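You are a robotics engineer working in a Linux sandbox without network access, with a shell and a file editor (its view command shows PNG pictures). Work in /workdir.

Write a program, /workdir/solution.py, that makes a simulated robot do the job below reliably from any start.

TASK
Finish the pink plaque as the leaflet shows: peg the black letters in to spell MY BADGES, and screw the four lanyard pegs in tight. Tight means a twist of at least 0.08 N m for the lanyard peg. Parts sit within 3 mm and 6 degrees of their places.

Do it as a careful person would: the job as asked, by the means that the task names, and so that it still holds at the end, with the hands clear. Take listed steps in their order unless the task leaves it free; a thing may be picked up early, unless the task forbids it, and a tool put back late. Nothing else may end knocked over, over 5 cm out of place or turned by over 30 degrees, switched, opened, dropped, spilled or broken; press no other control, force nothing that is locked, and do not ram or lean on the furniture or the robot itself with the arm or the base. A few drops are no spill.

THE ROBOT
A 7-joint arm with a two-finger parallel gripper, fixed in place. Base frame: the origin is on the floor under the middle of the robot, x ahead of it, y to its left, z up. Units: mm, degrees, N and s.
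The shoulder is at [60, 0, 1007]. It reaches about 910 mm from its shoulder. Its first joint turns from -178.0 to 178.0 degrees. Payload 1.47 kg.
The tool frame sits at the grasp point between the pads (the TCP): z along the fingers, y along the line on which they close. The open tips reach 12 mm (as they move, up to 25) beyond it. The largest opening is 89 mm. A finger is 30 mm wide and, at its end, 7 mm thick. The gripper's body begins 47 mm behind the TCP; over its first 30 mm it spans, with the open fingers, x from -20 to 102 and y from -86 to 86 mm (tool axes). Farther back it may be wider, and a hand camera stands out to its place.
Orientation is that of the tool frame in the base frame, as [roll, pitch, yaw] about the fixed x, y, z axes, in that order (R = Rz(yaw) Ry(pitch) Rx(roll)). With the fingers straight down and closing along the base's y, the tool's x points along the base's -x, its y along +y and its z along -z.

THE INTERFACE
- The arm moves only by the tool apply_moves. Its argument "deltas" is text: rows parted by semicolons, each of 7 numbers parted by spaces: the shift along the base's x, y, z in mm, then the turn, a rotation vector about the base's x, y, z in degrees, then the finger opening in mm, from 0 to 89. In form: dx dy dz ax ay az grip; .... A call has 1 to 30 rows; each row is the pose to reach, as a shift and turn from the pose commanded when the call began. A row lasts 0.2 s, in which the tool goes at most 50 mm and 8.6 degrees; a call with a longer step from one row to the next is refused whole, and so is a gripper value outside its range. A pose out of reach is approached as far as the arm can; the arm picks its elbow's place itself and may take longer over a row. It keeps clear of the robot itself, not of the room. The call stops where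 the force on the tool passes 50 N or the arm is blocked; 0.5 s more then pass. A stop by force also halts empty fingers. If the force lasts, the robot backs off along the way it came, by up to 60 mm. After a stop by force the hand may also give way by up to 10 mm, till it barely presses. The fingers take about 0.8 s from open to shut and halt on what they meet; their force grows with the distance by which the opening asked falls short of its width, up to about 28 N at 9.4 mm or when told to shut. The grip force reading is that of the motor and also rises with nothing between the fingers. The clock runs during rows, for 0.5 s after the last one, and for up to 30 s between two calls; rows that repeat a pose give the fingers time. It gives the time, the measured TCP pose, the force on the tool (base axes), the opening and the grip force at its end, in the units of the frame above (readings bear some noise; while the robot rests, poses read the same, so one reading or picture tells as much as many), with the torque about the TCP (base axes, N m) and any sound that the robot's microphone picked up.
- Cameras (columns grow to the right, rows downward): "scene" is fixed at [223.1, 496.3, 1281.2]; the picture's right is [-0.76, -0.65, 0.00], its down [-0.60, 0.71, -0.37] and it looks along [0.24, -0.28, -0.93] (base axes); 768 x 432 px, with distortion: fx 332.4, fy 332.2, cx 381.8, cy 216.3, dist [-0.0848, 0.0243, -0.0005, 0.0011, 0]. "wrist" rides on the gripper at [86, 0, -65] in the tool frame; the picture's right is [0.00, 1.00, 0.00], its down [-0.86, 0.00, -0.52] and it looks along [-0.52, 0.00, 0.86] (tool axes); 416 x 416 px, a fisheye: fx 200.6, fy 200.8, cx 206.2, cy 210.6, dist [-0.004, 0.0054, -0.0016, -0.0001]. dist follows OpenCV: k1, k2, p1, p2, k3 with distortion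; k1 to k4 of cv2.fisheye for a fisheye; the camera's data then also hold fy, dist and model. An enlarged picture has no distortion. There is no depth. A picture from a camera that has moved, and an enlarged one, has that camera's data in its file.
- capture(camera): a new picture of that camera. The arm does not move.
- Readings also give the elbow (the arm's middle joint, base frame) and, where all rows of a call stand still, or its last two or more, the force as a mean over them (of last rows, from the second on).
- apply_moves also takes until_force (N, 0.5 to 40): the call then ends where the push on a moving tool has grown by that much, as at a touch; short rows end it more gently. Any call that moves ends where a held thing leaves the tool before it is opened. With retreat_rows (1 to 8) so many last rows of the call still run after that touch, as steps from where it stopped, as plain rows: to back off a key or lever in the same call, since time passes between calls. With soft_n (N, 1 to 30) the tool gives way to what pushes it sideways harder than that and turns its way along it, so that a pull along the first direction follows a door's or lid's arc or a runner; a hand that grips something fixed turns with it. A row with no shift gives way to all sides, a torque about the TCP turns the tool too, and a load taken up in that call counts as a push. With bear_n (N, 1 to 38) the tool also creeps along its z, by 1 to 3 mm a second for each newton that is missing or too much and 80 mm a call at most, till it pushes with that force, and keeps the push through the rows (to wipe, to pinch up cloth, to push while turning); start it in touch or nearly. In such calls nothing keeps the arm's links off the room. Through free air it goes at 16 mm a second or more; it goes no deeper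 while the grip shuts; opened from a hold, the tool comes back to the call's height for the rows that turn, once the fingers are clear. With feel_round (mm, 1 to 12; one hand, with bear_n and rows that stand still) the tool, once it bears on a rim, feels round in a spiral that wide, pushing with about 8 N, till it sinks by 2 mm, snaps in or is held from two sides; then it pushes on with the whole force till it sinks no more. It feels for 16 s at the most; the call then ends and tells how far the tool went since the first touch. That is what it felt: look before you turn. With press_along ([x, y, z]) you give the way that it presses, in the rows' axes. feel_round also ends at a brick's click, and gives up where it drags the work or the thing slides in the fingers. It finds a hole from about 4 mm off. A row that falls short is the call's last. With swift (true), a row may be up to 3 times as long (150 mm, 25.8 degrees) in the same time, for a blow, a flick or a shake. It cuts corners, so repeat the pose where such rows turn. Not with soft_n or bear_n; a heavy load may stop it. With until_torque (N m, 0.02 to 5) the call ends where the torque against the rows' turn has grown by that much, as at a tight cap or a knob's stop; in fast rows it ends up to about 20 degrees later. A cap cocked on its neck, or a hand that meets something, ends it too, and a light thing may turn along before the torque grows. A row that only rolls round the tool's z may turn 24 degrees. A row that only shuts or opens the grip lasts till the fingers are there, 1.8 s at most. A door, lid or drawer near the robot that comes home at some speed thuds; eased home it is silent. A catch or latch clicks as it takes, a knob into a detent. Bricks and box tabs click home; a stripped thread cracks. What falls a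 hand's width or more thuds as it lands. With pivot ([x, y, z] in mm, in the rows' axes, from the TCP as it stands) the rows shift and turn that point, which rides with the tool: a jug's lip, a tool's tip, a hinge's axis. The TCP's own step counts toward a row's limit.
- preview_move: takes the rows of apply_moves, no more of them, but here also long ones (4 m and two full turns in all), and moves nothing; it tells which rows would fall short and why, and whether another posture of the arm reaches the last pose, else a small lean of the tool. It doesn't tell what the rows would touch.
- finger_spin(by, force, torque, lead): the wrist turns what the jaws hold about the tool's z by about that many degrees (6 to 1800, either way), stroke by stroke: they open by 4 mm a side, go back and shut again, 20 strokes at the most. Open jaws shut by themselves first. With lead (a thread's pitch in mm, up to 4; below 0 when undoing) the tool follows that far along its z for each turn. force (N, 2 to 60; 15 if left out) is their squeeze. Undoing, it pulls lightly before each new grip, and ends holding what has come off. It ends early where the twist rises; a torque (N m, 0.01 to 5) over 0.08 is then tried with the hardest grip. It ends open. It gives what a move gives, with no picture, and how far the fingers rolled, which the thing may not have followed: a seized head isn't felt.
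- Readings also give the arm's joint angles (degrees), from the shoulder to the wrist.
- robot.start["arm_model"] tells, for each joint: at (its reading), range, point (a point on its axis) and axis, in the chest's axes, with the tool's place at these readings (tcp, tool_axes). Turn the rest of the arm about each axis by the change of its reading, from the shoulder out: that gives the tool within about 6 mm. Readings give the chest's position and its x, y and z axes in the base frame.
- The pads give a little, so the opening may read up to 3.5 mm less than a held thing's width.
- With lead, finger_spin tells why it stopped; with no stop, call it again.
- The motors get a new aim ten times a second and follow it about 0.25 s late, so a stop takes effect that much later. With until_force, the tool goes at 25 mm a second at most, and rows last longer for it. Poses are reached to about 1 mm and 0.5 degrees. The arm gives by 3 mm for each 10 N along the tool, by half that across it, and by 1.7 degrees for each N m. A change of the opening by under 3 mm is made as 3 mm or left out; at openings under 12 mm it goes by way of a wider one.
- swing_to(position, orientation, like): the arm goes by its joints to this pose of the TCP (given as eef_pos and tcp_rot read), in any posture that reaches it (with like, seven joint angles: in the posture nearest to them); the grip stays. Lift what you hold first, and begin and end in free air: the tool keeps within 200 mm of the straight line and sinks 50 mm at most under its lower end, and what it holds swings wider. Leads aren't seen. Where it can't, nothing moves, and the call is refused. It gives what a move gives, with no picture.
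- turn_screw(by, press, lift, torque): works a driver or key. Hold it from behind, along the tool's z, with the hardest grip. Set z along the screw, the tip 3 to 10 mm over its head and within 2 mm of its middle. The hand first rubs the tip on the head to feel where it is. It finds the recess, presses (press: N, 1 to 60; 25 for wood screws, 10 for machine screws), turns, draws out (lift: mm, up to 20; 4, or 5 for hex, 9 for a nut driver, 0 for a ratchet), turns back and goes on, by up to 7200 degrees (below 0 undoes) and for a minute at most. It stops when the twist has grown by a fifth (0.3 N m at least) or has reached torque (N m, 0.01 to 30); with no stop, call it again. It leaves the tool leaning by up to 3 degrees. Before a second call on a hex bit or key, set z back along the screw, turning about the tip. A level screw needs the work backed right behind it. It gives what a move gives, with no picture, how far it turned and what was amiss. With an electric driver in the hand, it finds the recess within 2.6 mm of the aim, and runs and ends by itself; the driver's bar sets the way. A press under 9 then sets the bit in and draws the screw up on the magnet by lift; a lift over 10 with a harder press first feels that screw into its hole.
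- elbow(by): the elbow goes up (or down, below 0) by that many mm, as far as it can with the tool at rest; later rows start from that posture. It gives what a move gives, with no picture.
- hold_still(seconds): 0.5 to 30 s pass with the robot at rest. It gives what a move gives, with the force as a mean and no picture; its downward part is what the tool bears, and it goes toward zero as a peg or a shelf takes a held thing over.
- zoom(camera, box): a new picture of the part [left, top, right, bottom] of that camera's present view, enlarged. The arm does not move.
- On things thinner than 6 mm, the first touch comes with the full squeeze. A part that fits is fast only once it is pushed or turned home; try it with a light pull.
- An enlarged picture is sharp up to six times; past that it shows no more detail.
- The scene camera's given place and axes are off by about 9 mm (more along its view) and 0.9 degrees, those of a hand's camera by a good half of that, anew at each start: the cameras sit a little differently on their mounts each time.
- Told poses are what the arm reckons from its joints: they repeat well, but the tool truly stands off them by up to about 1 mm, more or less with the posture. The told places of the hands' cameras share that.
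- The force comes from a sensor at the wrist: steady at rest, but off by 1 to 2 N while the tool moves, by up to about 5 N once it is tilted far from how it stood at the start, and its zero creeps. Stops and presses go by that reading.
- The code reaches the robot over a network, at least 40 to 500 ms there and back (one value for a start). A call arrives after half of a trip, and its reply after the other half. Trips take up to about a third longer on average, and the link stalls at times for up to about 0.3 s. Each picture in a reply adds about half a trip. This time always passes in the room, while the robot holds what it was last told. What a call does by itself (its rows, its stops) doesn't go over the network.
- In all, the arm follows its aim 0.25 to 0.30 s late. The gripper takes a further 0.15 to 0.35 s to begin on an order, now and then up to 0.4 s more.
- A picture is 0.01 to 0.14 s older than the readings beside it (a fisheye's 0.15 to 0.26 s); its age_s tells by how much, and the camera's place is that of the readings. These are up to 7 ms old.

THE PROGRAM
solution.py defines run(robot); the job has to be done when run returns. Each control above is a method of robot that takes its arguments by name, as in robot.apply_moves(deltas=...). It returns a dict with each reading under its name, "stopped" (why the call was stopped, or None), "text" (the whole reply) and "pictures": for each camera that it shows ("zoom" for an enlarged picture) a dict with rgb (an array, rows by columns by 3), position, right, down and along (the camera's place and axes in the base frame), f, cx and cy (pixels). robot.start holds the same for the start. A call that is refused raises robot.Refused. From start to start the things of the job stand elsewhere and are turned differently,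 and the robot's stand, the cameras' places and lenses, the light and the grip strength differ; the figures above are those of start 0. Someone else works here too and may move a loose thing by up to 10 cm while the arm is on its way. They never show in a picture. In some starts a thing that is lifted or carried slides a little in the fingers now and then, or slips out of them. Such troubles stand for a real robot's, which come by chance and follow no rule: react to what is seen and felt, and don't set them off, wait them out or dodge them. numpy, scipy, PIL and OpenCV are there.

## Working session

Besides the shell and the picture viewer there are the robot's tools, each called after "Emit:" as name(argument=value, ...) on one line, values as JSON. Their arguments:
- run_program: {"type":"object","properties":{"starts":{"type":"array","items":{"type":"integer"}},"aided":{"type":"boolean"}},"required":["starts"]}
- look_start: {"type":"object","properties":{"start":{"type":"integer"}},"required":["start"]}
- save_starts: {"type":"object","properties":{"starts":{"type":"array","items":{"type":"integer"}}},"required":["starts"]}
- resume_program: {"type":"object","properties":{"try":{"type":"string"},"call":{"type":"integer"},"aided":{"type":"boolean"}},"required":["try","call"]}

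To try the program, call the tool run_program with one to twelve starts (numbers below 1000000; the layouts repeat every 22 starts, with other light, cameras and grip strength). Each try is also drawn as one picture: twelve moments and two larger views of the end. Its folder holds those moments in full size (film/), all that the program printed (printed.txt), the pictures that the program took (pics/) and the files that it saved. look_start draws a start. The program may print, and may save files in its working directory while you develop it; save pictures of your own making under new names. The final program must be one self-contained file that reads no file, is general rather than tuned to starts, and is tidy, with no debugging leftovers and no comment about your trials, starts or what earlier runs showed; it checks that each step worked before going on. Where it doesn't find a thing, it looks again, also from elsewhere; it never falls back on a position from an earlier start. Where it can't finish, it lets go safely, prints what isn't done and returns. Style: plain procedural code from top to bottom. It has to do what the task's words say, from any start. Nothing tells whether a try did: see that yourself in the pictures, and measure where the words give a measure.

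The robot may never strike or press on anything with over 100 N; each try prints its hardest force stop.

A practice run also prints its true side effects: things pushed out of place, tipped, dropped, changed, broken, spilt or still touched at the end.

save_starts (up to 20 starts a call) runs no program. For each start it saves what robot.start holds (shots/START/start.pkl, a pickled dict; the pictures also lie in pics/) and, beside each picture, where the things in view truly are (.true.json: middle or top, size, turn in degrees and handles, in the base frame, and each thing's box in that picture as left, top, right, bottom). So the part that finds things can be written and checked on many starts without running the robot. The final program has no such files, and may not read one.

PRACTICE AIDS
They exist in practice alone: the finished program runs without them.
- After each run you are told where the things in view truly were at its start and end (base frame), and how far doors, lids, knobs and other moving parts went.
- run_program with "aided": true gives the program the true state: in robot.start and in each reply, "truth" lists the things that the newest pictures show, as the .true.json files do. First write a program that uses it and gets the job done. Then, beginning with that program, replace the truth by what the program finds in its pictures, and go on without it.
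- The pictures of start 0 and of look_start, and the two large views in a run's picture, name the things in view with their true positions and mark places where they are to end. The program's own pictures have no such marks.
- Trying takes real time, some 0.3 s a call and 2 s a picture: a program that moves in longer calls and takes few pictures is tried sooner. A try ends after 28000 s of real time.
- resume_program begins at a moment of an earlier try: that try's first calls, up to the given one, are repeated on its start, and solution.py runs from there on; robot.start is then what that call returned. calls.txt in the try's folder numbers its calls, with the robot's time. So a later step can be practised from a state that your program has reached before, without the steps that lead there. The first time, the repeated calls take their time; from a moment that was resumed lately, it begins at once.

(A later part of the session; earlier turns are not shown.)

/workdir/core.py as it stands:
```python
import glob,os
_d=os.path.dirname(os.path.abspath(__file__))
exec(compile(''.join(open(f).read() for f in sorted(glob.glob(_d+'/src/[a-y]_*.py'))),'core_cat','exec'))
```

View /workdir/runs/013_start3/film.png

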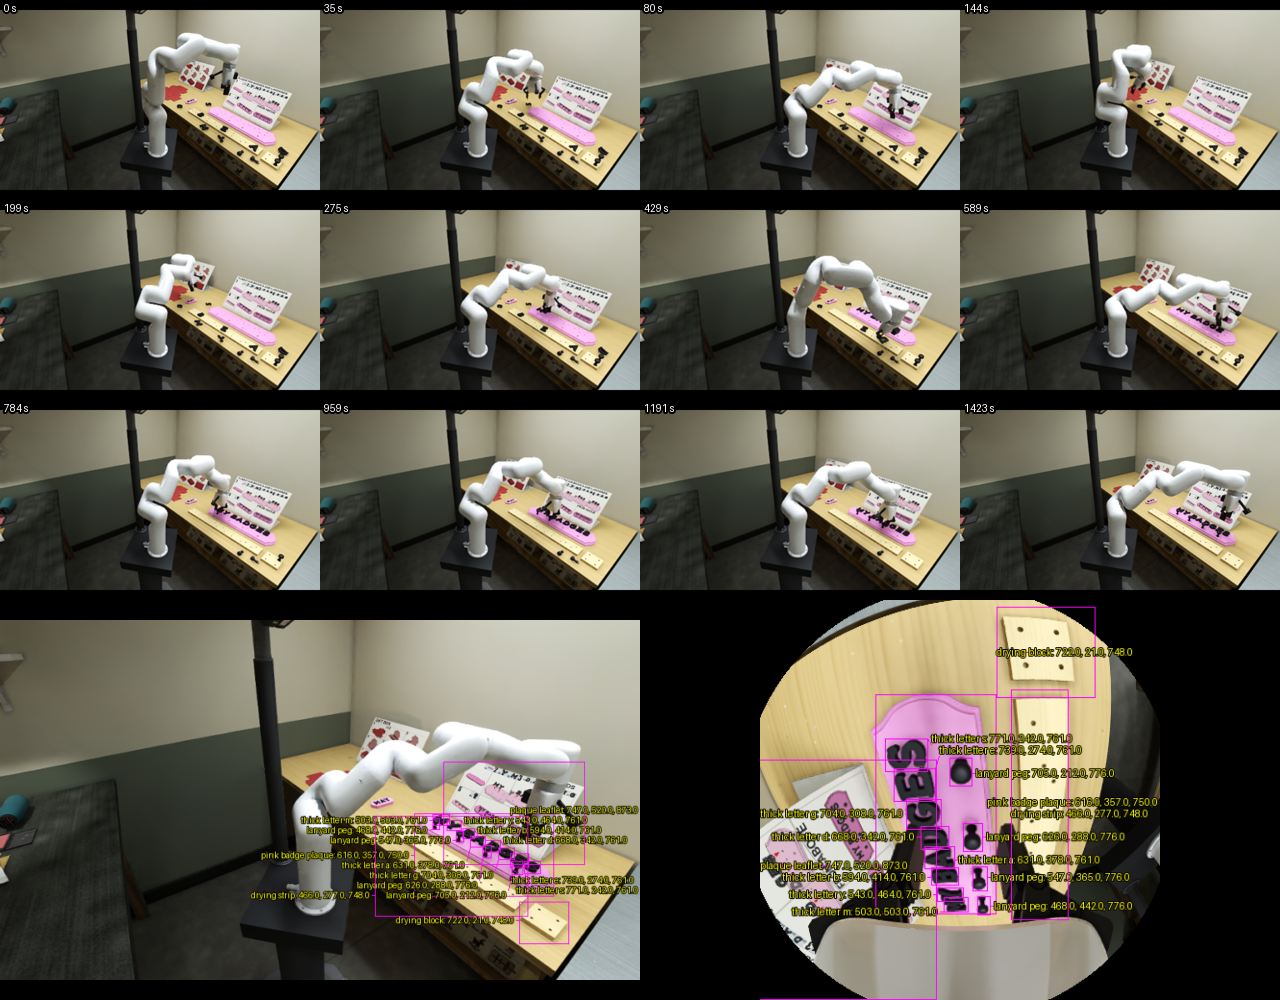

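```bash
cd /workdir && ls runs/013_start3 && cat runs/013_start3/trace.txt | cut -c1-200
```

```text
calls.txt
film
film.png
log.pkl
pics
printed.txt
solution.py
state1.pkl
state2.pkl
trace.txt
watchdog.txt
[31s #8 c24] mount [0.44, -0.23, -7.48, -0.03, -0.45, 0.2] [616.5, 358.1, 758.8]
[96s #22 c68] SURVEY True ABDEGMSYllll ['strip', 'block'] True [616.8, 357.9, 758.8]
[96s #22 c68] MOVE M final at [353.0, 261.0, 754.0] tilt 0.0 cost 0.2 w 67.5 theta 45.0 pitch -8.0 roll 0.0 q [43.0, 11.0, 0.0, 140.0, -5.0, 37.0, -22.0]
[128s #23 c74]    fit M 0.98 d [0.1, -0.2, -0.6] ang 0.2
[132s #24 c75]    fit M 0.5 d [-0.0, 0.0, 0.0] ang 0.0
[136s #24 c77] PRINT Setback with M: the hand met something.
[200s #38 c121] SURVEY True ABDEGMSYllll ['strip', 'block'] True [616.8, 357.8, 758.8]
[200s #38 c121] MOVE M final at [313.0, 303.0, 754.0] tilt 15.0 cost -1.0 w 47.6 theta 0.0 pitch 8.0 roll 0.0 q [47.0, 10.0, 0.0, 141.0, 18.0, 32.0, 5.0]
[214s #39 c126]    fit M 0.82 d [0.3, -0.1, 0.4] ang 1.2
[218s #40 c127]    fit M 0.8 d [-0.0, -0.2, -0.0] ang 0.4
[226s #40 c132]   picked True w 47.5 of 47.6
[231s #41 c136]    fit M 0.99 d [0.0, -0.4, -0.5] ang 0.5
[231s #42 c136]    plaque [-0.14, 0.21, 0.09] -0.12 
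[233s #43 c137]    fit M 1.0 d [0.0, -0.0, -0.0] ang 0.2
[238s #43 c140]   touch [0.0, 0.0, 0.0] -> -0.17 F [0.3, 0.1, 0.6]
[243s #44 c143]    plaque [-0.05, 0.1, -0.09] -0.04 
[243s #45 c143]    fit M 0.99 d [-0.2, 0.1, 0.5] ang 0.2
[243s #45 c143]   OK M [0.1, 0.3, 0.2]
[243s #45 c143] MOVE Y final at [458.0, 155.0, 752.0] tilt 14.0 cost -1.4 w 51.6 theta -90.0 pitch 0.0 roll 0.0 q [21.0, 21.0, 0.0, 123.0, 2.0, 50.0, 24.0]
[252s #46 c148]    fit Y 0.86 d [0.3, -0.4, 0.4] ang 0.9
[256s #47 c149]    fit Y 0.87 d [-0.1, -0.1, -0.2] ang 0.4
[266s #47 c154]   picked True w 51.5 of 51.6
[272s #48 c159]    fit Y 0.92 d [-0.1, -0.2, -0.3] ang 0.1
[272s #49 c159]    plaque [0.07, 0.37, -0.07] 0.08 
[274s #50 c160]    fit Y 0.97 d [-0.1, -0.0, -0.1] ang 0.5
[282s #50 c166]   touch [0.0, 0.0, 0.0] -> 6.21 F [0.2, -0.1, 0.1]
[284s #51 c168]    fit Y 0.98 d [0.0, -0.0, 0.0] ang 0.1
[291s #51 c173]   touch [0.8, 0.0, 0.0] -> 0.24 F [0.2, 0.0, 0.5]
[297s #52 c176]    plaque [0.14, 0.03, 0.17] -0.05 
[297s #53 c176]    fit Y 1.0 d [0.1, -0.0, 0.2] ang 0.4
[297s #53 c176]   OK Y [0.3, 0.4, 0.4]
[297s #53 c176] MOVE B final at [335.0, 405.0, 762.0] tilt 2.0 cost -1.5 w 51.6 theta 90.0 pitch 0.0 roll 0.0 q [56.0, 21.0, 0.0, 122.0, 1.0, 38.0, -69.0]
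[306s #54 c180]    fit B 1.0 d [-0.0, -0.0, 0.3] ang 1.8
[310s #55 c181]    fit B 1.0 d [0.1, 0.0, 0.0] ang 0.2
[317s #55 c186]   picked True w 51.5 of 51.6
[322s #56 c189]    fit B 1.0 d [0.4, -0.1, -0.3] ang 0.5
[322s #57 c189]    plaque [0.13, 0.03, -0.06] 0.02 
[323s #58 c190]    fit B 0.99 d [0.0, -0.0, -0.1] ang 0.2
[330s #58 c195]   touch [0.0, 0.0, 0.0] -> 0.06 F [0.3, 0.2, 0.4]
[336s #59 c198]    plaque [-0.01, -0.24, 0.15] 0.0 
[336s #60 c198]    fit B 1.0 d [-0.1, 0.3, 0.1] ang 0.5
[336s #60 c198]   OK B [0.3, 0.2, 0.2]
[336s #60 c198] MOVE A final at [650.0, 99.0, 762.0] tilt 1.0 cost -1.5 w 51.6 theta 90.0 pitch 0.0 roll 0.0 q [9.0, 38.0, 0.0, 96.0, 1.0, 47.0, -114.0]
[345s #61 c203]    fit A 1.0 d [0.4, -0.4, 0.1] ang 0.5
[349s #62 c204]    fit A 1.0 d [0.0, -0.1, -0.3] ang 0.2
[357s #62 c209]   picked True w 51.1 of 51.6
[361s #63 c213]    fit A 0.98 d [0.1, 0.2, 0.4] ang 0.3
[361s #64 c213]    plaque [0.13, 0.17, -0.11] -0.0 
[363s #65 c214]    fit A 0.98 d [0.0, -0.0, -0.0] ang 0.1
[370s #65 c219]   touch [0.0, 0.0, 0.0] -> 0.18 F [0.2, 0.1, 0.6]
[376s #66 c222]    plaque [0.0, -0.13, 0.16] -0.01 
[376s #67 c222]    fit A 1.0 d [0.0, 0.0, 0.0] ang 0.1
[376s #67 c222]   OK A [0.3, 0.2, 0.1]
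[376s #67 c222] MOVE D DETOUR at [816.0, 101.0, 752.0] tilt 13.0 cost 2.3 w 51.6 theta 90.0 pitch 32.0 roll 0.0 q [2.0, 65.0, 0.0, 56.0, 33.0, 47.0, -50.0]
[387s #68 c227]    fit D 0.95 d [0.4, 0.0, 1.0] ang 0.7
[391s #69 c228]    fit D 0.81 d [-0.0, -0.1, -0.1] ang 0.4
[400s #69 c233]   picked True w 51.5 of 51.6
[414s #69 c241] MOVE D final at [595.0, 153.0, 770.0] tilt 0.0 cost -1.3 w 51.6 theta -90.0 pitch 8.0 roll 0.0 q [13.0, 31.0, 0.0, 104.0, 11.0, 47.0, -114.0]
[425s #70 c246]    fit D 1.0 d [-1.8, -3.0, -2.2] ang 13.3
[429s #71 c247]    fit D 0.97 d [0.1, 0.3, 0.5] ang 0.4
[437s #71 c252]   picked True w 51.5 of 51.6
[444s #72 c255]    fit D 0.99 d [-0.1, 0.3, -0.6] ang 0.7
[444s #73 c255]    plaque [0.11, 0.05, -0.22] -0.0 
[446s #74 c256]    fit D 0.86 d [0.0, -0.1, 0.1] ang 0.1
[454s #74 c262]   touch [0.0, 0.0, 0.0] -> 6.47 F [0.2, -0.3, -0.4]
[456s #75 c264]    fit D 0.85 d [-0.0, 0.0, -0.0] ang 0.1
[464s #75 c270]   touch [0.8, 0.0, 0.0] -> 7.26 F [-0.2, 0.1, -0.1]
[466s #76 c272]    fit D 0.85 d [-0.0, 0.0, -0.0] ang 0.1
[474s #76 c278]   touch [0.4, 0.7, 0.0] -> 7.07 F [0.1, 0.4, -0.3]
[476s #77 c280]    fit D 0.85 d [0.0, 0.0, 0.0] ang 0.1
[484s #77 c286]   touch [-0.4, 0.7, 0.0] -> 7.1 F [0.5, -0.2, -0.1]
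[486s #78 c288]    fit D 0.85 d [-0.0, -0.0, 0.0] ang 0.0
[493s #78 c293]   touch [-0.8, 0.0, 0.0] -> 0.41 F [0.3, 0.2, 0.0]
[499s #79 c296]    plaque [-0.38, 0.23, 0.02] 0.02 
[499s #80 c296]    fit D 0.98 d [0.1, -0.1, -0.1] ang 0.4
[499s #80 c296]   OK D [0.4, 0.2, 0.3]
[499s #80 c296] MOVE G final at [153.0, 524.0, 753.0] tilt 1.0 cost -0.9 w 51.4 theta 100.0 pitch -8.0 roll 0.0 q [80.0, 34.0, 0.0, 102.0, 0.0, 53.0, 1.0]
[509s #81 c302]    fit G 0.82 d [0.3, -0.2, 0.7] ang 0.5
[512s #82 c303]    fit G 0.89 d [0.1, -0.1, -0.0] ang 0.4
[520s #82 c308]   picked True w 50.8 of 51.4
[529s #83 c315]    fit G 0.96 d [0.2, 0.3, -0.0] ang 0.3
[529s #84 c315]    plaque [0.38, 0.24, -0.04] 0.09 
[531s #85 c316]    fit G 1.0 d [-0.0, 0.0, -0.0] ang 0.0
[538s #85 c321]   touch [0.0, 0.0, 0.0] -> 0.22 F [0.2, 0.0, 0.2]
[544s #86 c324]    plaque [-0.03, -0.55, 0.15] -0.15 
[544s #87 c324]    fit G 1.0 d [0.1, 0.6, 0.0] ang 0.3
[544s #87 c324]   OK G [0.4, 0.2, 0.4]
[544s #87 c324] MOVE E final at [491.0, 253.0, 762.0] tilt 0.0 cost 0.8 w 51.6 theta -90.0 pitch 16.0 roll 0.0 q [34.0, 20.0, 0.0, 127.0, -29.0, 31.0, 93.0]
[554s #88 c328]    fit E 1.0 d [0.0, -0.2, 0.2] ang 1.1
[558s #89 c329]    fit E 0.96 d [-0.1, -0.0, -0.4] ang 0.2
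[566s #89 c334]   picked True w 51.5 of 51.6
[570s #90 c337]    fit E 0.9 d [-0.2, -0.5, -0.0] ang 0.9
[570s #91 c337]    plaque [-0.17, 0.14, -0.18] 0.05 
[572s #92 c338]    fit E 0.86 d [0.0, -0.0, 0.0] ang 0.2
[579s #92 c343]   touch [0.0, 0.0, 0.0] -> 0.4 F [0.2, 0.1, 0.3]
[585s #93 c346]    plaque [0.11, -0.04, -0.02] -0.02 
[585s #94 c346]    fit E 0.92 d [-0.0, 0.1, 0.0] ang 0.5
[585s #94 c346]   OK E [0.3, 0.3, 0.6]
[585s #94 c346] MOVE S DETOUR at [412.0, 606.0, 754.0] tilt 2.0 cost -1.3 w 51.4 theta 80.0 pitch 0.0 roll 0.0 q [59.0, 58.0, 0.0, 61.0, 2.0, 60.0, -28.0]
[596s #95 c352]    fit S 0.81 d [0.1, 0.2, 0.3] ang 1.7
[600s #96 c353]    fit S 0.89 d [-0.1, -0.1, -0.0] ang 0.1
[608s #96 c358]   picked True w 51.1 of 51.4
[622s #96 c366] MOVE S final at [537.0, 208.0, 770.0] tilt 0.0 cost 0.8 w 51.2 theta -75.0 pitch 24.0 roll 0.0 q [32.0, 32.0, 0.0, 103.0, -23.0, 60.0, 136.0]
[632s #97 c370]    fit S 1.0 d [-0.3, -0.4, -0.4] ang 0.4
[635s #98 c371]    fit S 0.97 d [0.0, 0.0, 0.5] ang 0.2
[643s #98 c376]   picked True w 50.8 of 51.2
[648s #99 c379]    fit S 0.99 d [-0.8, 0.5, -0.3] ang 0.7
[648s #100 c379]    plaque [0.0, -0.0, 0.0] 0.0 none
[649s #101 c380]    fit S 0.92 d [-0.0, -0.0, -0.0] ang 0.1
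[656s #101 c385]   touch [0.0, 0.0, 0.0] -> 0.02 F [0.5, 0.2, 0.2]
[662s #102 c388]    plaque [0.0, -0.0, 0.0] 0.0 none
[662s #103 c388]    fit S 0.97 d [-0.3, 0.1, 0.3] ang 0.5
[662s #103 c388]   OK S [0.1, 0.3, 0.6]
[662s #103 c388] MOVE lanyard peg final at [722.0, -14.0, 779.0] tilt 0.0 cost 0.0 w 25.9 theta -80.0 pitch 0.0 roll 0.0 q [-1.0, 48.0, 0.0, 73.0, 0.0, 59.0, -11.0]
[670s #104 c392]    fit l 1.0 d [-0.3, -0.1, -0.1] ang 0.4
[674s #105 c393]    fit l 1.0 d [0.4, -0.1, 0.9] ang 0.2
[682s #105 c398]   picked True w 25.9 of 25.9
[690s #106 c403]    fit l 0.96 d [0.0, 0.3, -0.0] ang 0.1
[690s #107 c403]    plaque [-0.59, -0.31, -0.01] -0.03 
[698s #107 c409]   touch [-6.3, -6.5, -0.0] -> 9.26 F [0.1, 0.0, 0.1]
[700s #108 c411]    fit l 0.9 d [0.0, -0.0, 0.1] ang 0.1
[707s #108 c416]   touch [0.0, 0.0, 0.0] -> 6.45 F [0.3, -0.1, 0.4]
[717s #109 c421]    fit l 0.99 d [-0.3, 0.3, -0.4] ang 0.4
[832s #109 c426]   stopped: the twist at the wrist rose to the torque asked for
[835s #110 c428]    fit l 1.0 d [0.1, -0.6, -6.2] ang 0.2
[835s #110 c428]   OK peg
[835s #110 c428] MOVE lanyard peg final at [757.0, 21.0, 779.0] tilt 0.0 cost 0.1 w 25.9 theta 50.0 pitch -5.0 roll 0.0 q [3.0, 53.0, 0.0, 65.0, -4.0, 58.0, -135.0]
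[846s #111 c434]    fit l 1.0 d [0.3, -0.0, 0.0] ang 0.1
[850s #112 c435]    fit l 0.9 d [-0.3, 0.2, 1.1] ang 0.3
[858s #112 c440]   picked True w 25.6 of 25.9
[865s #113 c444]    fit l 1.0 d [0.1, -0.3, -0.6] ang 0.1
[865s #114 c444]    plaque [0.33, 0.17, 0.23] 0.03 
[873s #114 c450]   touch [-6.3, -6.5, -0.0] -> 9.02 F [0.6, 0.4, 0.1]
[875s #115 c452]    fit l 0.95 d [-0.0, -0.0, 0.1] ang 0.5
[883s #115 c458]   touch [0.0, 0.0, 0.0] -> 6.3 F [0.6, 0.2, -0.1]
[893s #116 c463]    fit l 0.97 d [-0.5, 0.2, -0.1] ang 0.2
[1006s #116 c468]   stopped: the twist at the wrist rose to the torque asked for
[1010s #117 c470]    fit l 0.99 d [0.2, -0.8, -6.2] ang 0.3
[1010s #117 c470]   OK peg
[1010s #117 c470] MOVE lanyard peg final at [618.0, 10.0, 751.0] tilt 83.0 cost 3.2 w 25.9 theta 90.0 pitch -35.0 roll 0.0 q [12.0, 28.0, 0.0, 123.0, -92.0, 39.0, 139.0]
[1018s #118 c475]    fit l 0.98 d [0.4, -0.3, 0.3] ang 0.3
[1022s #119 c476]    fit l 0.91 d [-0.1, -0.1, -0.0] ang 0.2
[1030s #119 c481]   picked True w 25.6 of 25.9
[1039s #120 c488]    fit l 0.53 d [-0.3, -0.5, 0.1] ang 1.1
[1039s #120 c488]    fit l 0.53 d [1.2, -3.6, 5.0] ang 1.1
[1039s #120 c488]    fit l 0.54 d [-0.5, -0.1, -0.4] ang 14.9
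[1039s #120 c488]    fit l 0.53 d [1.0, -3.2, 4.5] ang 14.9
[1039s #120 c488]    fit l 0.53 d [-0.2, -0.8, 0.6] ang 13.2
[1039s #120 c488]    fit l 0.54 d [1.3, -3.9, 5.5] ang 13.1
[1039s #120 c488]    fit l 0.53 d [-0.8, 0.4, -0.7] ang 28.9
[1039s #120 c488]    fit l 0.23 d [-3.1, 2.8, -3.2] ang 2.1
[1039s #120 c488]    fit l 0.26 d [0.2, -0.4, 0.4] ang 1.2
[1039s #120 c488]    fit l 0.24 d [1.5, -3.7, 5.4] ang 2.4
[1039s #120 c488] PRINT Setback with lanyard peg: its place in the fingers cannot be made out.
[1058s #120 c499] MOVE lanyard peg final at [618.0, 10.0, 751.0] tilt 83.0 cost 5.4 w 25.9 theta -90.0 pitch 80.0 roll 0.0 q [2.0, 31.0, 0.0, 111.0, -3.0, 37.0, -130.0]
[1070s #121 c504]    fit l 0.97 d [0.1, -0.4, 0.0] ang 0.7
[1074s #122 c505]    fit l 0.97 d [-0.1, 0.1, 0.2] ang 0.1
[1082s #122 c510]   picked True w 25.6 of 25.9
[1090s #123 c517]    fit l 0.79 d [-0.0, -0.0, 0.5] ang 0.2
[1090s #123 c517]    fit l 0.79 d [0.6, -5.9, 1.5] ang 0.2
[1090s #123 c517]    fit l 0.79 d [-0.2, 1.6, -1.6] ang 14.1
[1090s #123 c517]    fit l 0.79 d [0.4, -4.3, -0.6] ang 14.1
[1090s #123 c517]    fit l 0.79 d [0.2, -2.0, 2.1] ang 13.9
[1090s #123 c517]    fit l 0.79 d [0.8, -7.9, 3.2] ang 13.9
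[1090s #123 c517]    fit l 0.79 d [-0.3, 2.7, -4.1] ang 28.1
[1090s #123 c517]    fit l 0.23 d [1.4, -5.7, 12.6] ang 11.2
[1090s #123 c517]    fit l 0.79 d [0.4, -4.4, 3.3] ang 27.9
[1090s #123 c517]    fit l 0.0 d [0.0, -4.3, 0.5] ang 3.6
[1090s #124 c517]    plaque [0.53, 0.52, 0.01] 0.0 
[1099s #124 c523]   touch [-6.3, -6.5, -0.0] -> 8.87 F [0.5, -0.7, 1.0]
[1101s #125 c525]    fit l 0.95 d [0.0, -0.1, 0.1] ang 0.3
[1106s #125 c529]   touch [0.0, 0.0, 0.0] -> 6.21 F [0.9, -0.6, 0.8]
[1124s #126 c539]    fit l 0.98 d [-0.6, -0.1, -0.1] ang 0.6
[1238s #126 c544]   stopped: the twist at the wrist rose to the torque asked for
[1241s #127 c546]    fit l 0.99 d [-2.3, 0.1, -6.0] ang 0.3
[1241s #127 c546]   OK peg
[1241s #127 c546] MOVE lanyard peg final at [552.0, 48.0, 752.0] tilt 82.0 cost 5.5 w 25.9 theta -100.0 pitch 80.0 roll 0.0 q [2.0, 25.0, 0.0, 119.0, 13.0, 42.0, 130.0]
[1248s #128 c550]    fit l 0.98 d [0.4, 0.2, -0.6] ang 0.5
[1252s #129 c551]    fit l 0.97 d [-0.1, -0.3, 0.6] ang 0.3
[1260s #129 c556]   picked True w 25.6 of 25.9
[1270s #130 c562]    fit l 0.7 d [0.2, 0.1, 0.1] ang 0.1
[1270s #130 c562]    fit l 0.6 d [-1.0, -5.2, 1.1] ang 2.5
[1270s #130 c562]    fit l 0.7 d [0.3, 1.7, -1.9] ang 14.1
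[1270s #130 c562]    fit l 0.55 d [-1.3, -3.1, -1.0] ang 11.8
[1270s #130 c562]    fit l 0.7 d [0.0, -1.9, 1.6] ang 13.9
[1270s #130 c562]    fit l 0.57 d [-1.2, -7.0, 2.5] ang 16.2
[1270s #130 c562]    fit l 0.7 d [0.4, 2.8, -4.3] ang 28.1
[1270s #130 c562]    fit l 0.41 d [-0.4, -1.2, -3.3] ang 23.0
[1270s #130 c562]    fit l 0.0 d [0.3, -0.2, 1.1] ang 1.4
[1270s #130 c562]    fit l 0.0 d [-0.9, -5.0, 1.6] ang 5.7
[1270s #131 c562]    plaque [0.15, 0.25, 0.0] 0.0 
[1279s #131 c568]   touch [-6.3, -6.5, -0.0] -> 8.81 F [0.5, -0.6, 1.1]
[1281s #132 c570]    fit l 0.95 d [-0.0, -0.1, 0.1] ang 0.5
[1285s #132 c573]   touch [0.0, 0.0, 0.0] -> 6.22 F [0.9, -0.3, 0.6]
[1303s #133 c583]    fit l 0.98 d [-0.2, -0.2, -0.3] ang 0.3
[1417s #133 c588]   stopped: the twist at the wrist rose to the torque asked for
[1420s #134 c590]    fit l 0.98 d [0.9, -0.9, -6.1] ang 0.2
[1420s #134 c590]   OK peg
[1422s #134 c591] PRINT done [0, 1, 2, 3, 4, 5, 6, 7, 8, 9, 10, 11]
[1422s #134 c591] real 2018
```

```bash
cd /workdir && cat dbg.py | head -60; ls runs/013_start3/pics | head -5; sed -n 70,82p runs/013_start3/calls.txt | cut -c1-260
```

```text
from core import *
import pickle,json,glob,time
def overlay(view,items,reach=0.7,scale=1,gamma=0.7):
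    im=np.ascontiguousarray((255*(view.rgb/255)**gamma).astype(np.uint8)); im=cv2.resize(im,None,fx=scale,fy=scale,interpolation=cv2.INTER_CUBIC)
    for shape,pose in items:
        X,out=outline(shape,to_local(pose,view.pose[1]))
        if len(X)==0: continue
        W=to_world(pose,X); seen=in_sight(view,W)&in_sight(view,to_world(pose,X+reach*out))
        off,found=edge_offsets(view,W,out@pose[0].T,reach); tol=0.15+0.5*norm(pose[1]-view.pose[1])/view.f
        for u,s,f,o in zip(project(view,W),seen,found,off):
            col=(0,0,255) if not s else (255,0,0) if not f else (0,255,0) if abs(o)<tol else (255,255,0)
            cv2.circle(im,tuple(int(round((a+.5)*scale-.5)) for a in np.clip(u,-99,9999)),1 if scale>1 else 0,col,-1)
    return im
def sheet(ims,path='v/m.png',cols=4):
    h=max(i.shape[0] for i in ims); w=max(i.shape[1] for i in ims); cols=min(cols,len(ims))
    M=np.zeros((h*((len(ims)+cols-1)//cols),w*cols,3),np.uint8)
    for k,i in enumerate(ims): M[k//cols*h:k//cols*h+i.shape[0],k%cols*w:k%cols*w+i.shape[1]]=i if i.ndim==3 else i[...,None]
    cv2.imwrite(path,M[...,::-1])
def vw(e,mount=None):
    v=make_view(dict(rgb=e['rgb'],right=[1,0,0],down=[0,1,0],along=[0,0,1],f=e['f'],cx=e['centre'][0],cy=e['centre'][1],position=[0,0,0])); v.tool=e['tool']; v.opening=e['opening']; v.target=e['target']
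    return mount_camera(SimpleNamespace(mount=e['mount'] if mount is None else mount),v)
def load(run): return pickle.load(open(f'runs/{run}/log.pkl','rb'))
def true_start(k): return json.load(open(f'shots/{k%22}/pics/000_scene.true.json'))['things']
def dots(im,px,col,r=4):
    for u in px: cv2.circle(im,tuple(int(round(a)) for a in np.clip(u,-99,9999)),r,col,1)
    return im
000_scene.json
000_scene.png
000_wrist.json
000_wrist.png
001_zoom.json
70 76.6 s zoom
71 78.2 s swing_to
72 79.7 s swing_to
73 80.9 s apply_moves
74 81.0 s zoom
75 82.1 s swing_to
76 83.8 s swing_to
77 85.9 s apply_moves
78 86.0 s zoom
79 87.0 s swing_to
80 88.0 s swing_to
81 89.2 s apply_moves
82 89.3 s zoom
```

```bash
cd /workdir && for k in 6 21; do echo == $k; grep -v "plaque \[" runs/013_start$k/trace.txt | awk '!/ fit / || $6<0.8' | cut -c1-170; done
```

```text
== 6
[37s #8 c23] mount [-11.46, 1.07, 5.61, -0.32, -0.22, 0.11] [516.5, 343.3, 759.0]
[111s #22 c67] SURVEY True ABDEGMSYllll ['strip', 'block'] True [516.3, 343.3, 759.0]
[111s #22 c67] MOVE M final at [351.0, 291.0, 762.0] tilt 0.0 cost -1.3 w 47.6 theta 0.0 pitch -8.0 roll 0.0 q [45.0, 14.0, 0.0, 132.0, 1.0, 42.0, 4.0]
[160s #24 c79]   picked True w 47.6 of 47.6
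[176s #27 c88]   touch [0.0, 0.0, 0.0] -> -0.33 F [0.3, 0.1, 0.7]
[182s #29 c91]   OK M [0.2, -0.2, 0.2]
[182s #29 c91] MOVE Y final at [454.0, 188.0, 762.0] tilt 0.0 cost -1.3 w 51.6 theta -90.0 pitch -8.0 roll 0.0 q [23.0, 14.0, 0.0, 134.0, 13.0, 35.0, 67.0]
[206s #31 c102]   picked True w 51.4 of 51.6
[221s #34 c111]   touch [0.0, 0.0, 0.0] -> 0.08 F [0.1, 0.0, 1.1]
[228s #36 c114]   OK Y [0.4, -0.1, 0.4]
[228s #36 c114] MOVE B final at [207.0, 545.0, 750.0] tilt 15.0 cost -1.2 w 51.6 theta 90.0 pitch -8.0 roll 0.0 q [76.0, 31.0, 0.0, 110.0, -9.0, 35.0, 54.0]
[236s #37 c118]    fit B 0.55 d [0.9, -0.1, 0.7] ang 6.7
[250s #38 c124]   picked True w 51.4 of 51.6
[270s #41 c135]   touch [0.0, 0.0, 0.0] -> -0.18 F [0.2, -0.1, 0.9]
[276s #43 c138]   OK B [0.4, -0.1, 0.3]
[276s #43 c138] MOVE A final at [557.0, 86.0, 761.0] tilt 1.0 cost -1.5 w 51.6 theta 90.0 pitch 0.0 roll 0.0 q [10.0, 23.0, 0.0, 120.0, 1.0, 37.0, -113.0]
[300s #45 c149]   picked True w 51.1 of 51.6
[314s #48 c158]   touch [0.0, 0.0, 0.0] -> 0.14 F [0.3, 0.1, 1.1]
[321s #50 c161]   OK A [0.4, -0.2, 0.1]
[321s #50 c161] MOVE D final at [504.0, 138.0, 762.0] tilt 1.0 cost -1.4 w 51.6 theta -90.0 pitch 0.0 roll 0.0 q [17.0, 17.0, 0.0, 129.0, -1.0, 34.0, 56.0]
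[345s #52 c171]   picked True w 51.4 of 51.6
[362s #55 c180]   touch [0.0, 0.0, 0.0] -> -0.13 F [0.5, 0.2, 0.9]
[368s #57 c183]   OK D [0.5, -0.0, 0.1]
[368s #57 c183] MOVE G final at [108.0, 523.0, 754.0] tilt 0.0 cost -1.5 w 51.5 theta -100.0 pitch 0.0 roll 0.0 q [85.0, 27.0, 0.0, 116.0, -1.0, 37.0, 82.0]
[395s #59 c195]   picked True w 50.8 of 51.5
[415s #62 c207]   touch [0.0, 0.0, 0.0] -> -0.17 F [0.5, 0.3, 1.0]
[422s #64 c210]   OK G [0.1, 0.0, 0.5]
[422s #64 c210] MOVE E final at [273.0, 267.0, 754.0] tilt 0.0 cost -1.3 w 51.6 theta -90.0 pitch -8.0 roll 0.0 q [53.0, 4.0, 0.0, 148.0, -4.0, 36.0, -16.0]
[432s #65 c215]    fit E 0.74 d [0.1, -0.3, 0.2] ang 0.6
[436s #66 c216]    fit E 0.77 d [0.1, -0.0, 0.1] ang 0.1
[445s #66 c221]   picked True w 51.4 of 51.6
[452s #67 c226]    fit E 0.73 d [-0.3, -0.1, -0.2] ang 0.1
[452s #67 c226]    fit E 0.73 d [0.2, -0.8, 5.8] ang 0.1
[452s #67 c226]    fit E 0.73 d [-0.6, 0.2, -0.0] ang 14.0
[452s #67 c226]    fit E 0.73 d [-0.1, -0.5, 5.9] ang 14.0
[452s #67 c226]    fit E 0.73 d [-0.1, -0.5, -0.2] ang 14.0
[452s #67 c226]    fit E 0.73 d [0.5, -1.1, 5.8] ang 14.0
[452s #67 c226]    fit E 0.73 d [-0.8, 0.4, 0.2] ang 28.0
[452s #67 c226]    fit E 0.73 d [-0.3, -0.2, 6.1] ang 28.0
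[452s #67 c226]    fit E 0.73 d [0.2, -0.8, -0.1] ang 28.0
[452s #67 c226]    fit E 0.45 d [0.2, -0.7, -2.5] ang 5.2
[463s #69 c232]   touch [0.0, 0.0, 0.0] -> 0.06 F [0.4, 0.3, 1.2]
[470s #71 c235]   OK E [0.2, -0.2, 0.1]
[470s #71 c235] MOVE S final at [214.0, 354.0, 755.0] tilt 30.0 cost 2.3 w 51.6 theta -95.0 pitch -32.0 roll 0.0 q [66.0, 5.0, 0.0, 149.0, 14.0, 26.0, 18.0]
[494s #73 c247]   picked True w 50.8 of 51.6
[504s #74 c253]    fit S 0.6 d [-0.3, -1.1, 0.1] ang 1.7
[504s #74 c253]    fit S 0.6 d [1.6, -3.6, 5.2] ang 1.7
[504s #74 c253]    fit S 0.6 d [0.5, -2.2, 2.8] ang 15.0
[504s #74 c253]    fit S 0.28 d [3.6, -4.8, 3.2] ang 10.4
[504s #74 c253]    fit S 0.6 d [-0.8, -0.5, -2.9] ang 13.1
[504s #74 c253]    fit S 0.6 d [1.1, -3.1, 2.2] ang 13.1
[504s #74 c253]    fit S 0.34 d [3.5, -5.4, 1.1] ang 13.4
[504s #74 c253]    fit S 0.33 d [5.4, -8.0, 6.2] ang 13.6
[504s #74 c253]    fit S 0.33 d [1.2, -2.2, -1.0] ang 167.0
[504s #74 c253]    fit S 0.25 d [10.5, -4.1, 4.4] ang 21.1
[507s #76 c254]    fit S 0.64 d [0.0, -0.2, 0.1] ang 1.1
[507s #76 c254]    fit S 0.64 d [1.9, -2.8, 5.2] ang 1.1
[507s #76 c254]    fit S 0.42 d [3.2, -7.9, 7.1] ang 17.6
[507s #76 c254]    fit S 0.49 d [4.7, -6.3, 8.6] ang 162.0
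[507s #76 c254]    fit S 0.46 d [0.2, -1.3, -1.9] ang 14.6
[507s #76 c254]    fit S 0.64 d [1.5, -2.3, 2.0] ang 13.7
[507s #76 c254]    fit S 0.31 d [2.7, -7.0, 8.2] ang 174.1
[507s #76 c254]    fit S 0.47 d [6.1, -8.3, 11.2] ang 162.6
[507s #76 c254]    fit S 0.34 d [5.0, -4.6, -0.2] ang 178.9
[507s #76 c254]    fit S 0.32 d [1.5, 1.5, -2.7] ang 21.4
[517s #76 c260]   touch [0.0, 0.0, 0.0] -> 0.24 F [1.0, 0.6, 1.1]
[523s #78 c263]   OK S [0.1, -0.1, 0.2]
[523s #78 c263] MOVE lanyard peg final at [396.0, 135.0, 752.0] tilt 83.0 cost 5.3 w 25.9 theta -90.0 pitch 70.0 roll 0.0 q [23.0, 12.0, 0.0, 137.0, -2.0, 44.0, -5.0]
[532s #79 c267]    fit l 0.77 d [-0.6, -0.7, -1.0] ang 0.6
[536s #80 c268]    fit l 0.72 d [0.2, 0.1, 0.3] ang 0.1
[545s #80 c273]   picked True w 25.5 of 25.9
[562s #82 c283]   touch [-6.8, -5.9, -0.0] -> 8.41 F [0.5, -0.2, 1.2]
[569s #83 c288]   touch [0.0, 0.0, 0.0] -> 5.64 F [0.5, 0.1, 1.5]
[698s #84 c301]   stopped: the twist at the wrist rose to the torque asked for
[702s #85 c303]   OK peg
[702s #85 c303] MOVE lanyard peg final at [799.0, 158.0, 752.0] tilt 83.0 cost 6.1 w 25.9 theta -90.0 pitch 70.0 roll 0.0 q [11.0, 62.0, 0.0, 58.0, 6.0, 49.0, 156.0]
[726s #87 c315]   picked True w 25.5 of 25.9
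[749s #89 c328]   touch [-6.8, -5.9, -0.0] -> 8.17 F [-0.1, 0.3, 1.1]
[760s #90 c336]   touch [0.0, 0.0, 0.0] -> 5.41 F [0.1, 1.3, 1.3]
[892s #91 c350]   stopped: the twist at the wrist rose to the torque asked for
[895s #92 c352]   OK peg
[895s #92 c352] MOVE lanyard peg final at [521.0, 20.0, 752.0] tilt 82.0 cost 5.9 w 25.9 theta -80.0 pitch 80.0 roll 0.0 q [6.0, 18.0, 0.0, 131.0, -18.0, 33.0, -150.0]
[921s #94 c363]   picked True w 25.5 of 25.9
[940s #96 c376]   touch [-6.8, -5.9, -0.0] -> 8.42 F [-0.2, 0.8, 1.7]
[947s #97 c381]   touch [0.0, 0.0, 0.0] -> 5.65 F [-0.1, 1.1, 1.4]
[1089s #98 c396]   stopped: the twist at the wrist rose to the torque asked for
[1092s #99 c398]   OK peg
[1092s #99 c398] MOVE lanyard peg final at [700.0, 89.0, 750.0] tilt 83.0 cost 7.3 w 25.9 theta -100.0 pitch 70.0 roll 0.0 q [5.0, 40.0, 0.0, 97.0, 21.0, 34.0, 156.0]
[1115s #101 c408]   picked True w 25.5 of 25.9
[1137s #103 c420]   touch [-6.8, -5.9, -0.0] -> 8.46 F [-0.1, 1.5, 1.0]
[1149s #104 c428]   touch [0.0, 0.0, 0.0] -> 5.42 F [0.0, 1.2, 1.4]
[1291s #105 c442]   stopped: the twist at the wrist rose to the torque asked for
[1295s #106 c444]   OK peg
[1297s #106 c445] PRINT done [0, 1, 2, 3, 4, 5, 6, 7, 8, 9, 10, 11]
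[1297s #106 c445] real 1870
== 21
[32s #8 c23] mount [-0.88, -0.51, -0.37, 0.28, -0.19, 0.25] [506.2, 464.7, 759.7]
[100s #22 c68] SURVEY True ABDEGMSYllll ['strip', 'block'] True [506.0, 464.4, 759.7]
[100s #22 c68] MOVE M final at [445.0, 173.0, 755.0] tilt 1.0 cost -0.4 w 47.6 theta 0.0 pitch 0.0 roll 0.0 q [24.0, 11.0, 0.0, 140.0, 0.0, 28.0, 51.0]
[149s #24 c81]   picked True w 47.6 of 47.6
[168s #27 c93]   touch [0.0, 0.0, 0.0] -> -0.04 F [0.3, -0.2, 0.6]
[174s #29 c96]   OK M [0.2, 0.3, 0.2]
[174s #29 c96] MOVE Y final at [461.0, 307.0, 762.0] tilt 0.0 cost -1.5 w 51.6 theta 90.0 pitch 0.0 roll 0.0 q [38.0, 23.0, 0.0, 120.0, -0.0, 37.0, -86.0]
[195s #31 c107]   picked True w 51.4 of 51.6
[211s #34 c117]   touch [0.0, 0.0, 0.0] -> 0.06 F [0.3, -0.4, 0.7]
[217s #36 c120]   OK Y [0.5, 0.1, 0.2]
[217s #36 c120] MOVE B final at [114.0, 519.0, 751.0] tilt 15.0 cost -0.9 w 51.6 theta 90.0 pitch -16.0 roll 0.0 q [84.0, 27.0, 0.0, 115.0, -0.0, 40.0, 14.0]
[237s #38 c131]   picked True w 51.4 of 51.6
[253s #41 c142]   touch [0.0, 0.0, 0.0] -> 0.37 F [0.4, -0.2, 0.4]
[259s #43 c145]   OK B [0.5, 0.1, 0.3]
[259s #43 c145] MOVE A final at [727.0, 238.0, 754.0] tilt 14.0 cost -1.3 w 51.6 theta 90.0 pitch -8.0 roll 0.0 q [21.0, 58.0, 0.0, 62.0, -7.0, 55.0, -1.0]
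[280s #45 c156]   picked True w 51.1 of 51.6
[296s #48 c167]   touch [0.0, 0.0, 0.0] -> 0.1 F [0.2, -0.2, 0.8]
[302s #50 c170]   OK A [0.4, 0.1, 0.2]
[302s #50 c170] MOVE D final at [511.0, 256.0, 763.0] tilt 1.0 cost -1.5 w 51.6 theta 90.0 pitch 0.0 roll 0.0 q [30.0, 25.0, 0.0, 116.0, -0.0, 39.0, -111.0]
[323s #52 c180]   picked True w 51.4 of 51.6
[333s #55 c186]   touch [0.0, 0.0, 0.0] -> -0.12 F [0.3, -0.3, 0.4]
[338s #57 c189]   OK D [0.4, 0.3, 0.2]
[338s #57 c189] MOVE G final at [163.0, 459.0, 754.0] tilt 0.0 cost -1.3 w 51.5 theta -100.0 pitch -8.0 roll 0.0 q [76.0, 23.0, 0.0, 120.0, 4.0, 45.0, 18.0]
[360s #59 c200]   picked True w 51.1 of 51.5
[368s #60 c206]    fit G 0.73 d [-0.4, -0.2, -1.0] ang 5.1
[368s #60 c206]    fit G 0.73 d [0.1, -0.9, 5.0] ang 5.1
[368s #60 c206]    fit G 0.73 d [-0.6, 0.1, -0.9] ang 19.1
[368s #60 c206]    fit G 0.73 d [-0.2, -0.6, 5.0] ang 19.1
[368s #60 c206]    fit G 0.73 d [-0.2, -0.5, -0.9] ang 9.0
[368s #60 c206]    fit G 0.73 d [0.3, -1.2, 5.0] ang 9.0
[368s #60 c206]    fit G 0.51 d [2.6, -6.0, 9.8] ang 23.2
[368s #60 c206]    fit G 0.73 d [-0.4, -0.3, 5.2] ang 33.1
[368s #60 c206]    fit G 0.73 d [0.0, -0.8, -0.8] ang 23.0
[368s #60 c206]    fit G 0.73 d [0.5, -1.6, 5.1] ang 23.0
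[374s #62 c209]   touch [0.0, 0.0, 0.0] -> 0.1 F [0.0, -0.4, 0.5]
[380s #64 c212]   OK G [0.5, 0.2, 0.1]
[380s #64 c212] MOVE E final at [521.0, 106.0, 754.0] tilt 0.0 cost -1.3 w 51.6 theta 90.0 pitch 0.0 roll 0.0 q [13.0, 19.0, 0.0, 128.0, -1.0, 33.0, 124.0]
[402s #66 c223]   picked True w 51.4 of 51.6
[420s #69 c233]   touch [0.0, 0.0, 0.0] -> -0.13 F [0.3, -0.2, 0.6]
[426s #71 c236]   OK E [0.2, 0.3, 0.3]
[426s #71 c236] MOVE S final at [272.0, 371.0, 754.0] tilt 1.0 cost -1.3 w 51.5 theta 95.0 pitch -8.0 roll 0.0 q [62.0, 16.0, 0.0, 131.0, -6.0, 40.0, -21.0]
[438s #73 c242]    fit S 0.68 d [0.2, -0.9, -2.1] ang 1.6
[447s #73 c247]   picked True w 50.4 of 51.5
[463s #76 c258]   touch [0.0, 0.0, 0.0] -> 0.04 F [0.2, -0.2, 0.6]
[469s #78 c261]   OK S [0.3, 0.1, 0.2]
[469s #78 c261] MOVE lanyard peg final at [553.0, 24.0, 752.0] tilt 73.0 cost 2.8 w 25.9 theta 90.0 pitch -35.0 roll 0.0 q [15.0, 44.0, 0.0, 89.0, -25.0, 79.0, 150.0]
[486s #80 c267] PRINT Setback with lanyard peg: it is not where it was.
[490s #80 c268] MOVE lanyard peg final at [553.0, 24.0, 752.0] tilt 73.0 cost 3.0 w 25.9 theta 90.0 pitch -50.0 roll 0.0 q [10.0, 33.0, 0.0, 105.0, -19.0, 61.0, 146.0]
[497s #81 c271]    fit l 0.7 d [-0.2, -0.3, -0.4] ang 0.9
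[501s #82 c272]    fit l 0.68 d [0.1, -0.1, 0.4] ang 0.1
[509s #82 c277]   picked True w 25.5 of 25.9
[520s #83 c284]    fit l 0.75 d [0.5, -0.4, 0.2] ang 3.2
[520s #83 c284]    fit l 0.75 d [-3.3, 2.2, 4.1] ang 3.3
[520s #83 c284]    fit l 0.77 d [0.7, -0.5, 0.5] ang 9.6
[520s #83 c284]    fit l 0.77 d [-3.1, 2.1, 4.4] ang 9.6
[520s #83 c284]    fit l 0.6 d [1.0, -0.8, -0.4] ang 2.6
[520s #83 c284]    fit l 0.59 d [-2.8, 1.9, 3.4] ang 2.7
[520s #83 c284]    fit l 0.76 d [0.9, -0.7, 0.9] ang 23.2
[520s #83 c284]    fit l 0.75 d [-2.8, 1.8, 4.8] ang 23.8
[520s #83 c284]    fit l 0.58 d [0.6, -0.5, -0.5] ang 16.7
[520s #83 c284]    fit l 0.58 d [1.2, -0.9, 2.9] ang 11.3
[528s #84 c290]   touch [-6.3, -6.4, -0.0] -> 9.21 F [-0.3, -0.3, 0.5]
[530s #85 c292]    fit l 0.79 d [0.3, -0.2, -0.0] ang 2.7
[530s #85 c292]    fit l 0.78 d [-3.2, 2.2, 4.2] ang 2.7
[530s #85 c292]    fit l 0.79 d [0.8, -0.5, 0.1] ang 16.7
[530s #85 c292]    fit l 0.78 d [-2.8, 1.9, 4.3] ang 16.7
[530s #85 c292]    fit l 0.65 d [1.2, -0.8, -0.6] ang 2.3
[530s #85 c292]    fit l 0.66 d [-2.4, 1.7, 3.6] ang 2.1
[530s #85 c292]    fit l 0.79 d [1.2, -0.8, 0.4] ang 30.6
[530s #85 c292]    fit l 0.78 d [-2.4, 1.6, 4.6] ang 30.6
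[530s #85 c292]    fit l 0.65 d [0.7, -0.5, -0.5] ang 11.9
[530s #85 c292]    fit l 0.66 d [-2.8, 2.0, 3.7] ang 11.9
[539s #85 c298]   touch [0.0, 0.0, 0.0] -> 7.14 F [0.4, 0.2, 0.4]
[667s #86 c311]   stopped: the twist at the wrist rose to the torque asked for
[670s #87 c313]   OK peg
[670s #87 c313] MOVE lanyard peg final at [727.0, 104.0, 752.0] tilt 81.0 cost 4.0 w 25.9 theta 90.0 pitch -35.0 roll 0.0 q [-2.0, 46.0, 0.0, 93.0, 71.0, 44.0, -120.0]
[699s #89 c326]   picked True w 25.9 of 25.9
[708s #90 c332]    fit l 0.74 d [-0.7, 0.6, -0.5] ang 0.3
[708s #90 c332]    fit l 0.74 d [2.4, -0.8, 4.4] ang 0.3
[708s #90 c332]    fit l 0.74 d [-1.2, 0.8, -0.9] ang 13.9
[708s #90 c332]    fit l 0.74 d [2.0, -0.6, 4.0] ang 13.9
[708s #90 c332]    fit l 0.74 d [-0.4, 0.5, -0.1] ang 14.1
[708s #90 c332]    fit l 0.74 d [2.7, -1.0, 4.8] ang 14.1
[708s #90 c332]    fit l 0.74 d [-1.6, 1.1, -1.1] ang 27.8
[708s #90 c332]    fit l 0.73 d [1.5, -0.4, 3.8] ang 27.8
[708s #90 c332]    fit l 0.49 d [-1.1, 0.8, 0.2] ang 2.4
[708s #90 c332]    fit l 0.49 d [2.0, -0.6, 5.1] ang 2.5
[716s #91 c338]   touch [-6.3, -6.4, -0.0] -> 9.24 F [0.5, -0.6, 0.4]
[718s #92 c340]    fit l 0.74 d [-0.1, 0.0, 0.0] ang 0.2
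[718s #92 c340]    fit l 0.74 d [3.0, -1.4, 5.0] ang 0.2
[718s #92 c340]    fit l 0.74 d [-0.4, 0.2, -0.6] ang 14.2
[718s #92 c340]    fit l 0.74 d [2.7, -1.3, 4.4] ang 14.2
[718s #92 c340]    fit l 0.74 d [0.1, -0.1, 0.7] ang 13.8
[718s #92 c340]    fit l 0.74 d [3.2, -1.5, 5.6] ang 13.8
[718s #92 c340]    fit l 0.74 d [-0.8, 0.4, -1.0] ang 28.2
[718s #92 c340]    fit l 0.72 d [2.3, -1.1, 3.9] ang 28.1
[718s #92 c340]    fit l 0.49 d [-1.2, 0.5, 1.0] ang 3.1
[718s #92 c340]    fit l 0.47 d [1.8, -0.9, 6.0] ang 3.1
[726s #92 c346]   touch [0.0, 0.0, 0.0] -> 6.44 F [0.2, -0.9, 0.2]
[852s #93 c357]   stopped: the twist at the wrist rose to the torque asked for
[855s #94 c359]   OK peg
[855s #94 c359] MOVE lanyard peg DETOUR at [636.0, 148.0, 752.0] tilt 81.0 cost 4.0 w 50.0 theta -0.0 pitch 0.0 roll 82.0 q [15.0, 37.0, 0.0, 100.0, -0.0, 42.0, -75.0]
[879s #96 c370]   picked True w 50.8 of 50.0
[894s #96 c379] MOVE lanyard peg final at [286.0, 486.0, 767.0] tilt 82.0 cost 4.8 w 25.9 theta 90.0 pitch -40.0 roll 0.0 q [50.0, 48.0, 0.0, 80.0, 31.0, 83.0, -142.0]
[909s #98 c386]    fit l 0.65 d [0.3, 0.1, 1.4] ang 0.2
[917s #98 c391]   picked True w 25.5 of 25.9
[925s #99 c395]    fit l 0.59 d [-0.8, 0.7, -0.0] ang 0.9
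[925s #99 c395]    fit l 0.59 d [1.9, -2.0, 4.6] ang 0.9
[925s #99 c395]    fit l 0.59 d [-0.7, 0.6, -0.8] ang 14.5
[925s #99 c395]    fit l 0.45 d [3.5, -3.7, 3.6] ang 5.2
[925s #99 c395]    fit l 0.59 d [-1.1, 0.9, 0.7] ang 13.5
[925s #99 c395]    fit l 0.59 d [1.7, -1.8, 5.3] ang 13.5
[925s #99 c395]    fit l 0.49 d [0.5, -0.8, -1.8] ang 20.5
[925s #99 c395]    fit l 0.48 d [3.3, -3.4, 2.9] ang 21.0
[925s #99 c395]    fit l 0.35 d [-2.4, 2.2, 1.1] ang 10.3
[925s #99 c395]    fit l 0.48 d [-7.2, 6.7, 1.9] ang 7.3
[930s #100 c398]   touch [-6.3, -6.4, -0.0] -> 9.41 F [0.3, -1.2, 0.6]
[932s #101 c400]    fit l 0.79 d [0.1, -0.1, -0.0] ang 1.3
[932s #101 c400]    fit l 0.79 d [2.9, -2.9, 4.5] ang 1.3
[940s #101 c406]   touch [0.0, 0.0, 0.0] -> 6.47 F [0.3, -1.0, 0.2]
[1065s #102 c418]   stopped: the twist at the wrist rose to the torque asked for
[1068s #103 c420]   OK peg
[1068s #103 c420] MOVE lanyard peg DETOUR at [700.0, 45.0, 753.0] tilt 83.0 cost 4.4 w 50.0 theta -45.0 pitch 45.0 roll 90.0 q [4.0, 56.0, 0.0, 64.0, -3.0, 67.0, 73.0]
[1081s #105 c426]    fit l 0.75 d [0.4, -0.2, 0.8] ang 1.1
[1089s #105 c431]   picked True w 50.4 of 50.0
[1101s #105 c438] MOVE lanyard peg final at [552.0, 214.0, 769.0] tilt 82.0 cost 3.2 w 25.9 theta 90.0 pitch -50.0 roll 0.0 q [12.0, 40.0, 0.0, 92.0, 28.0, 69.0, -138.0]
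[1122s #107 c449]   picked True w 25.5 of 25.9
[1130s #108 c453]    fit l 0.61 d [0.4, -0.6, 0.1] ang 7.1
[1130s #108 c453]    fit l 0.61 d [3.1, -4.3, 3.9] ang 6.4
[1130s #108 c453]    fit l 0.62 d [0.3, -0.4, 0.5] ang 6.7
[1130s #108 c453]    fit l 0.62 d [2.9, -4.1, 4.3] ang 6.8
[1130s #108 c453]    fit l 0.52 d [-0.2, 0.2, -0.7] ang 2.0
[1130s #108 c453]    fit l 0.52 d [2.6, -3.7, 3.1] ang 2.5
[1130s #108 c453]    fit l 0.61 d [0.1, -0.1, 0.9] ang 20.6
[1130s #108 c453]    fit l 0.58 d [2.8, -3.9, 4.8] ang 20.5
[1130s #108 c453]    fit l 0.52 d [0.2, -0.3, -0.9] ang 16.5
[1130s #108 c453]    fit l 0.53 d [-0.9, 1.2, 2.3] ang 8.0
[1139s #109 c459]   touch [-6.3, -6.4, -0.0] -> 9.57 F [0.3, -1.0, 0.5]
[1141s #110 c461]    fit l 0.7 d [-0.4, 0.7, -0.1] ang 6.5
[1141s #110 c461]    fit l 0.7 d [2.0, -2.6, 4.3] ang 6.4
[1141s #110 c461]    fit l 0.69 d [-0.6, 1.0, 0.4] ang 20.5
[1141s #110 c461]    fit l 0.69 d [1.7, -2.3, 4.8] ang 20.5
[1141s #110 c461]    fit l 0.69 d [-0.0, 0.2, -0.5] ang 7.5
[1141s #110 c461]    fit l 0.69 d [2.3, -3.1, 3.9] ang 7.5
[1141s #110 c461]    fit l 0.68 d [-0.7, 1.2, 1.0] ang 34.0
[1141s #110 c461]    fit l 0.69 d [1.6, -2.0, 5.4] ang 33.9
[1141s #110 c461]    fit l 0.5 d [2.9, -3.7, 0.3] ang 6.6
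[1141s #110 c461]    fit l 0.6 d [-0.7, 0.9, 2.1] ang 5.0
[1149s #110 c467]   touch [0.0, 0.0, 0.0] -> 6.58 F [0.6, -0.4, 0.6]
[1275s #111 c479]   stopped: the twist at the wrist rose to the torque asked for
[1278s #112 c481]   OK peg
[1280s #112 c482] PRINT done [0, 1, 2, 3, 4, 5, 6, 7, 8, 9, 10, 11]
[1280s #112 c482] real 1876
```

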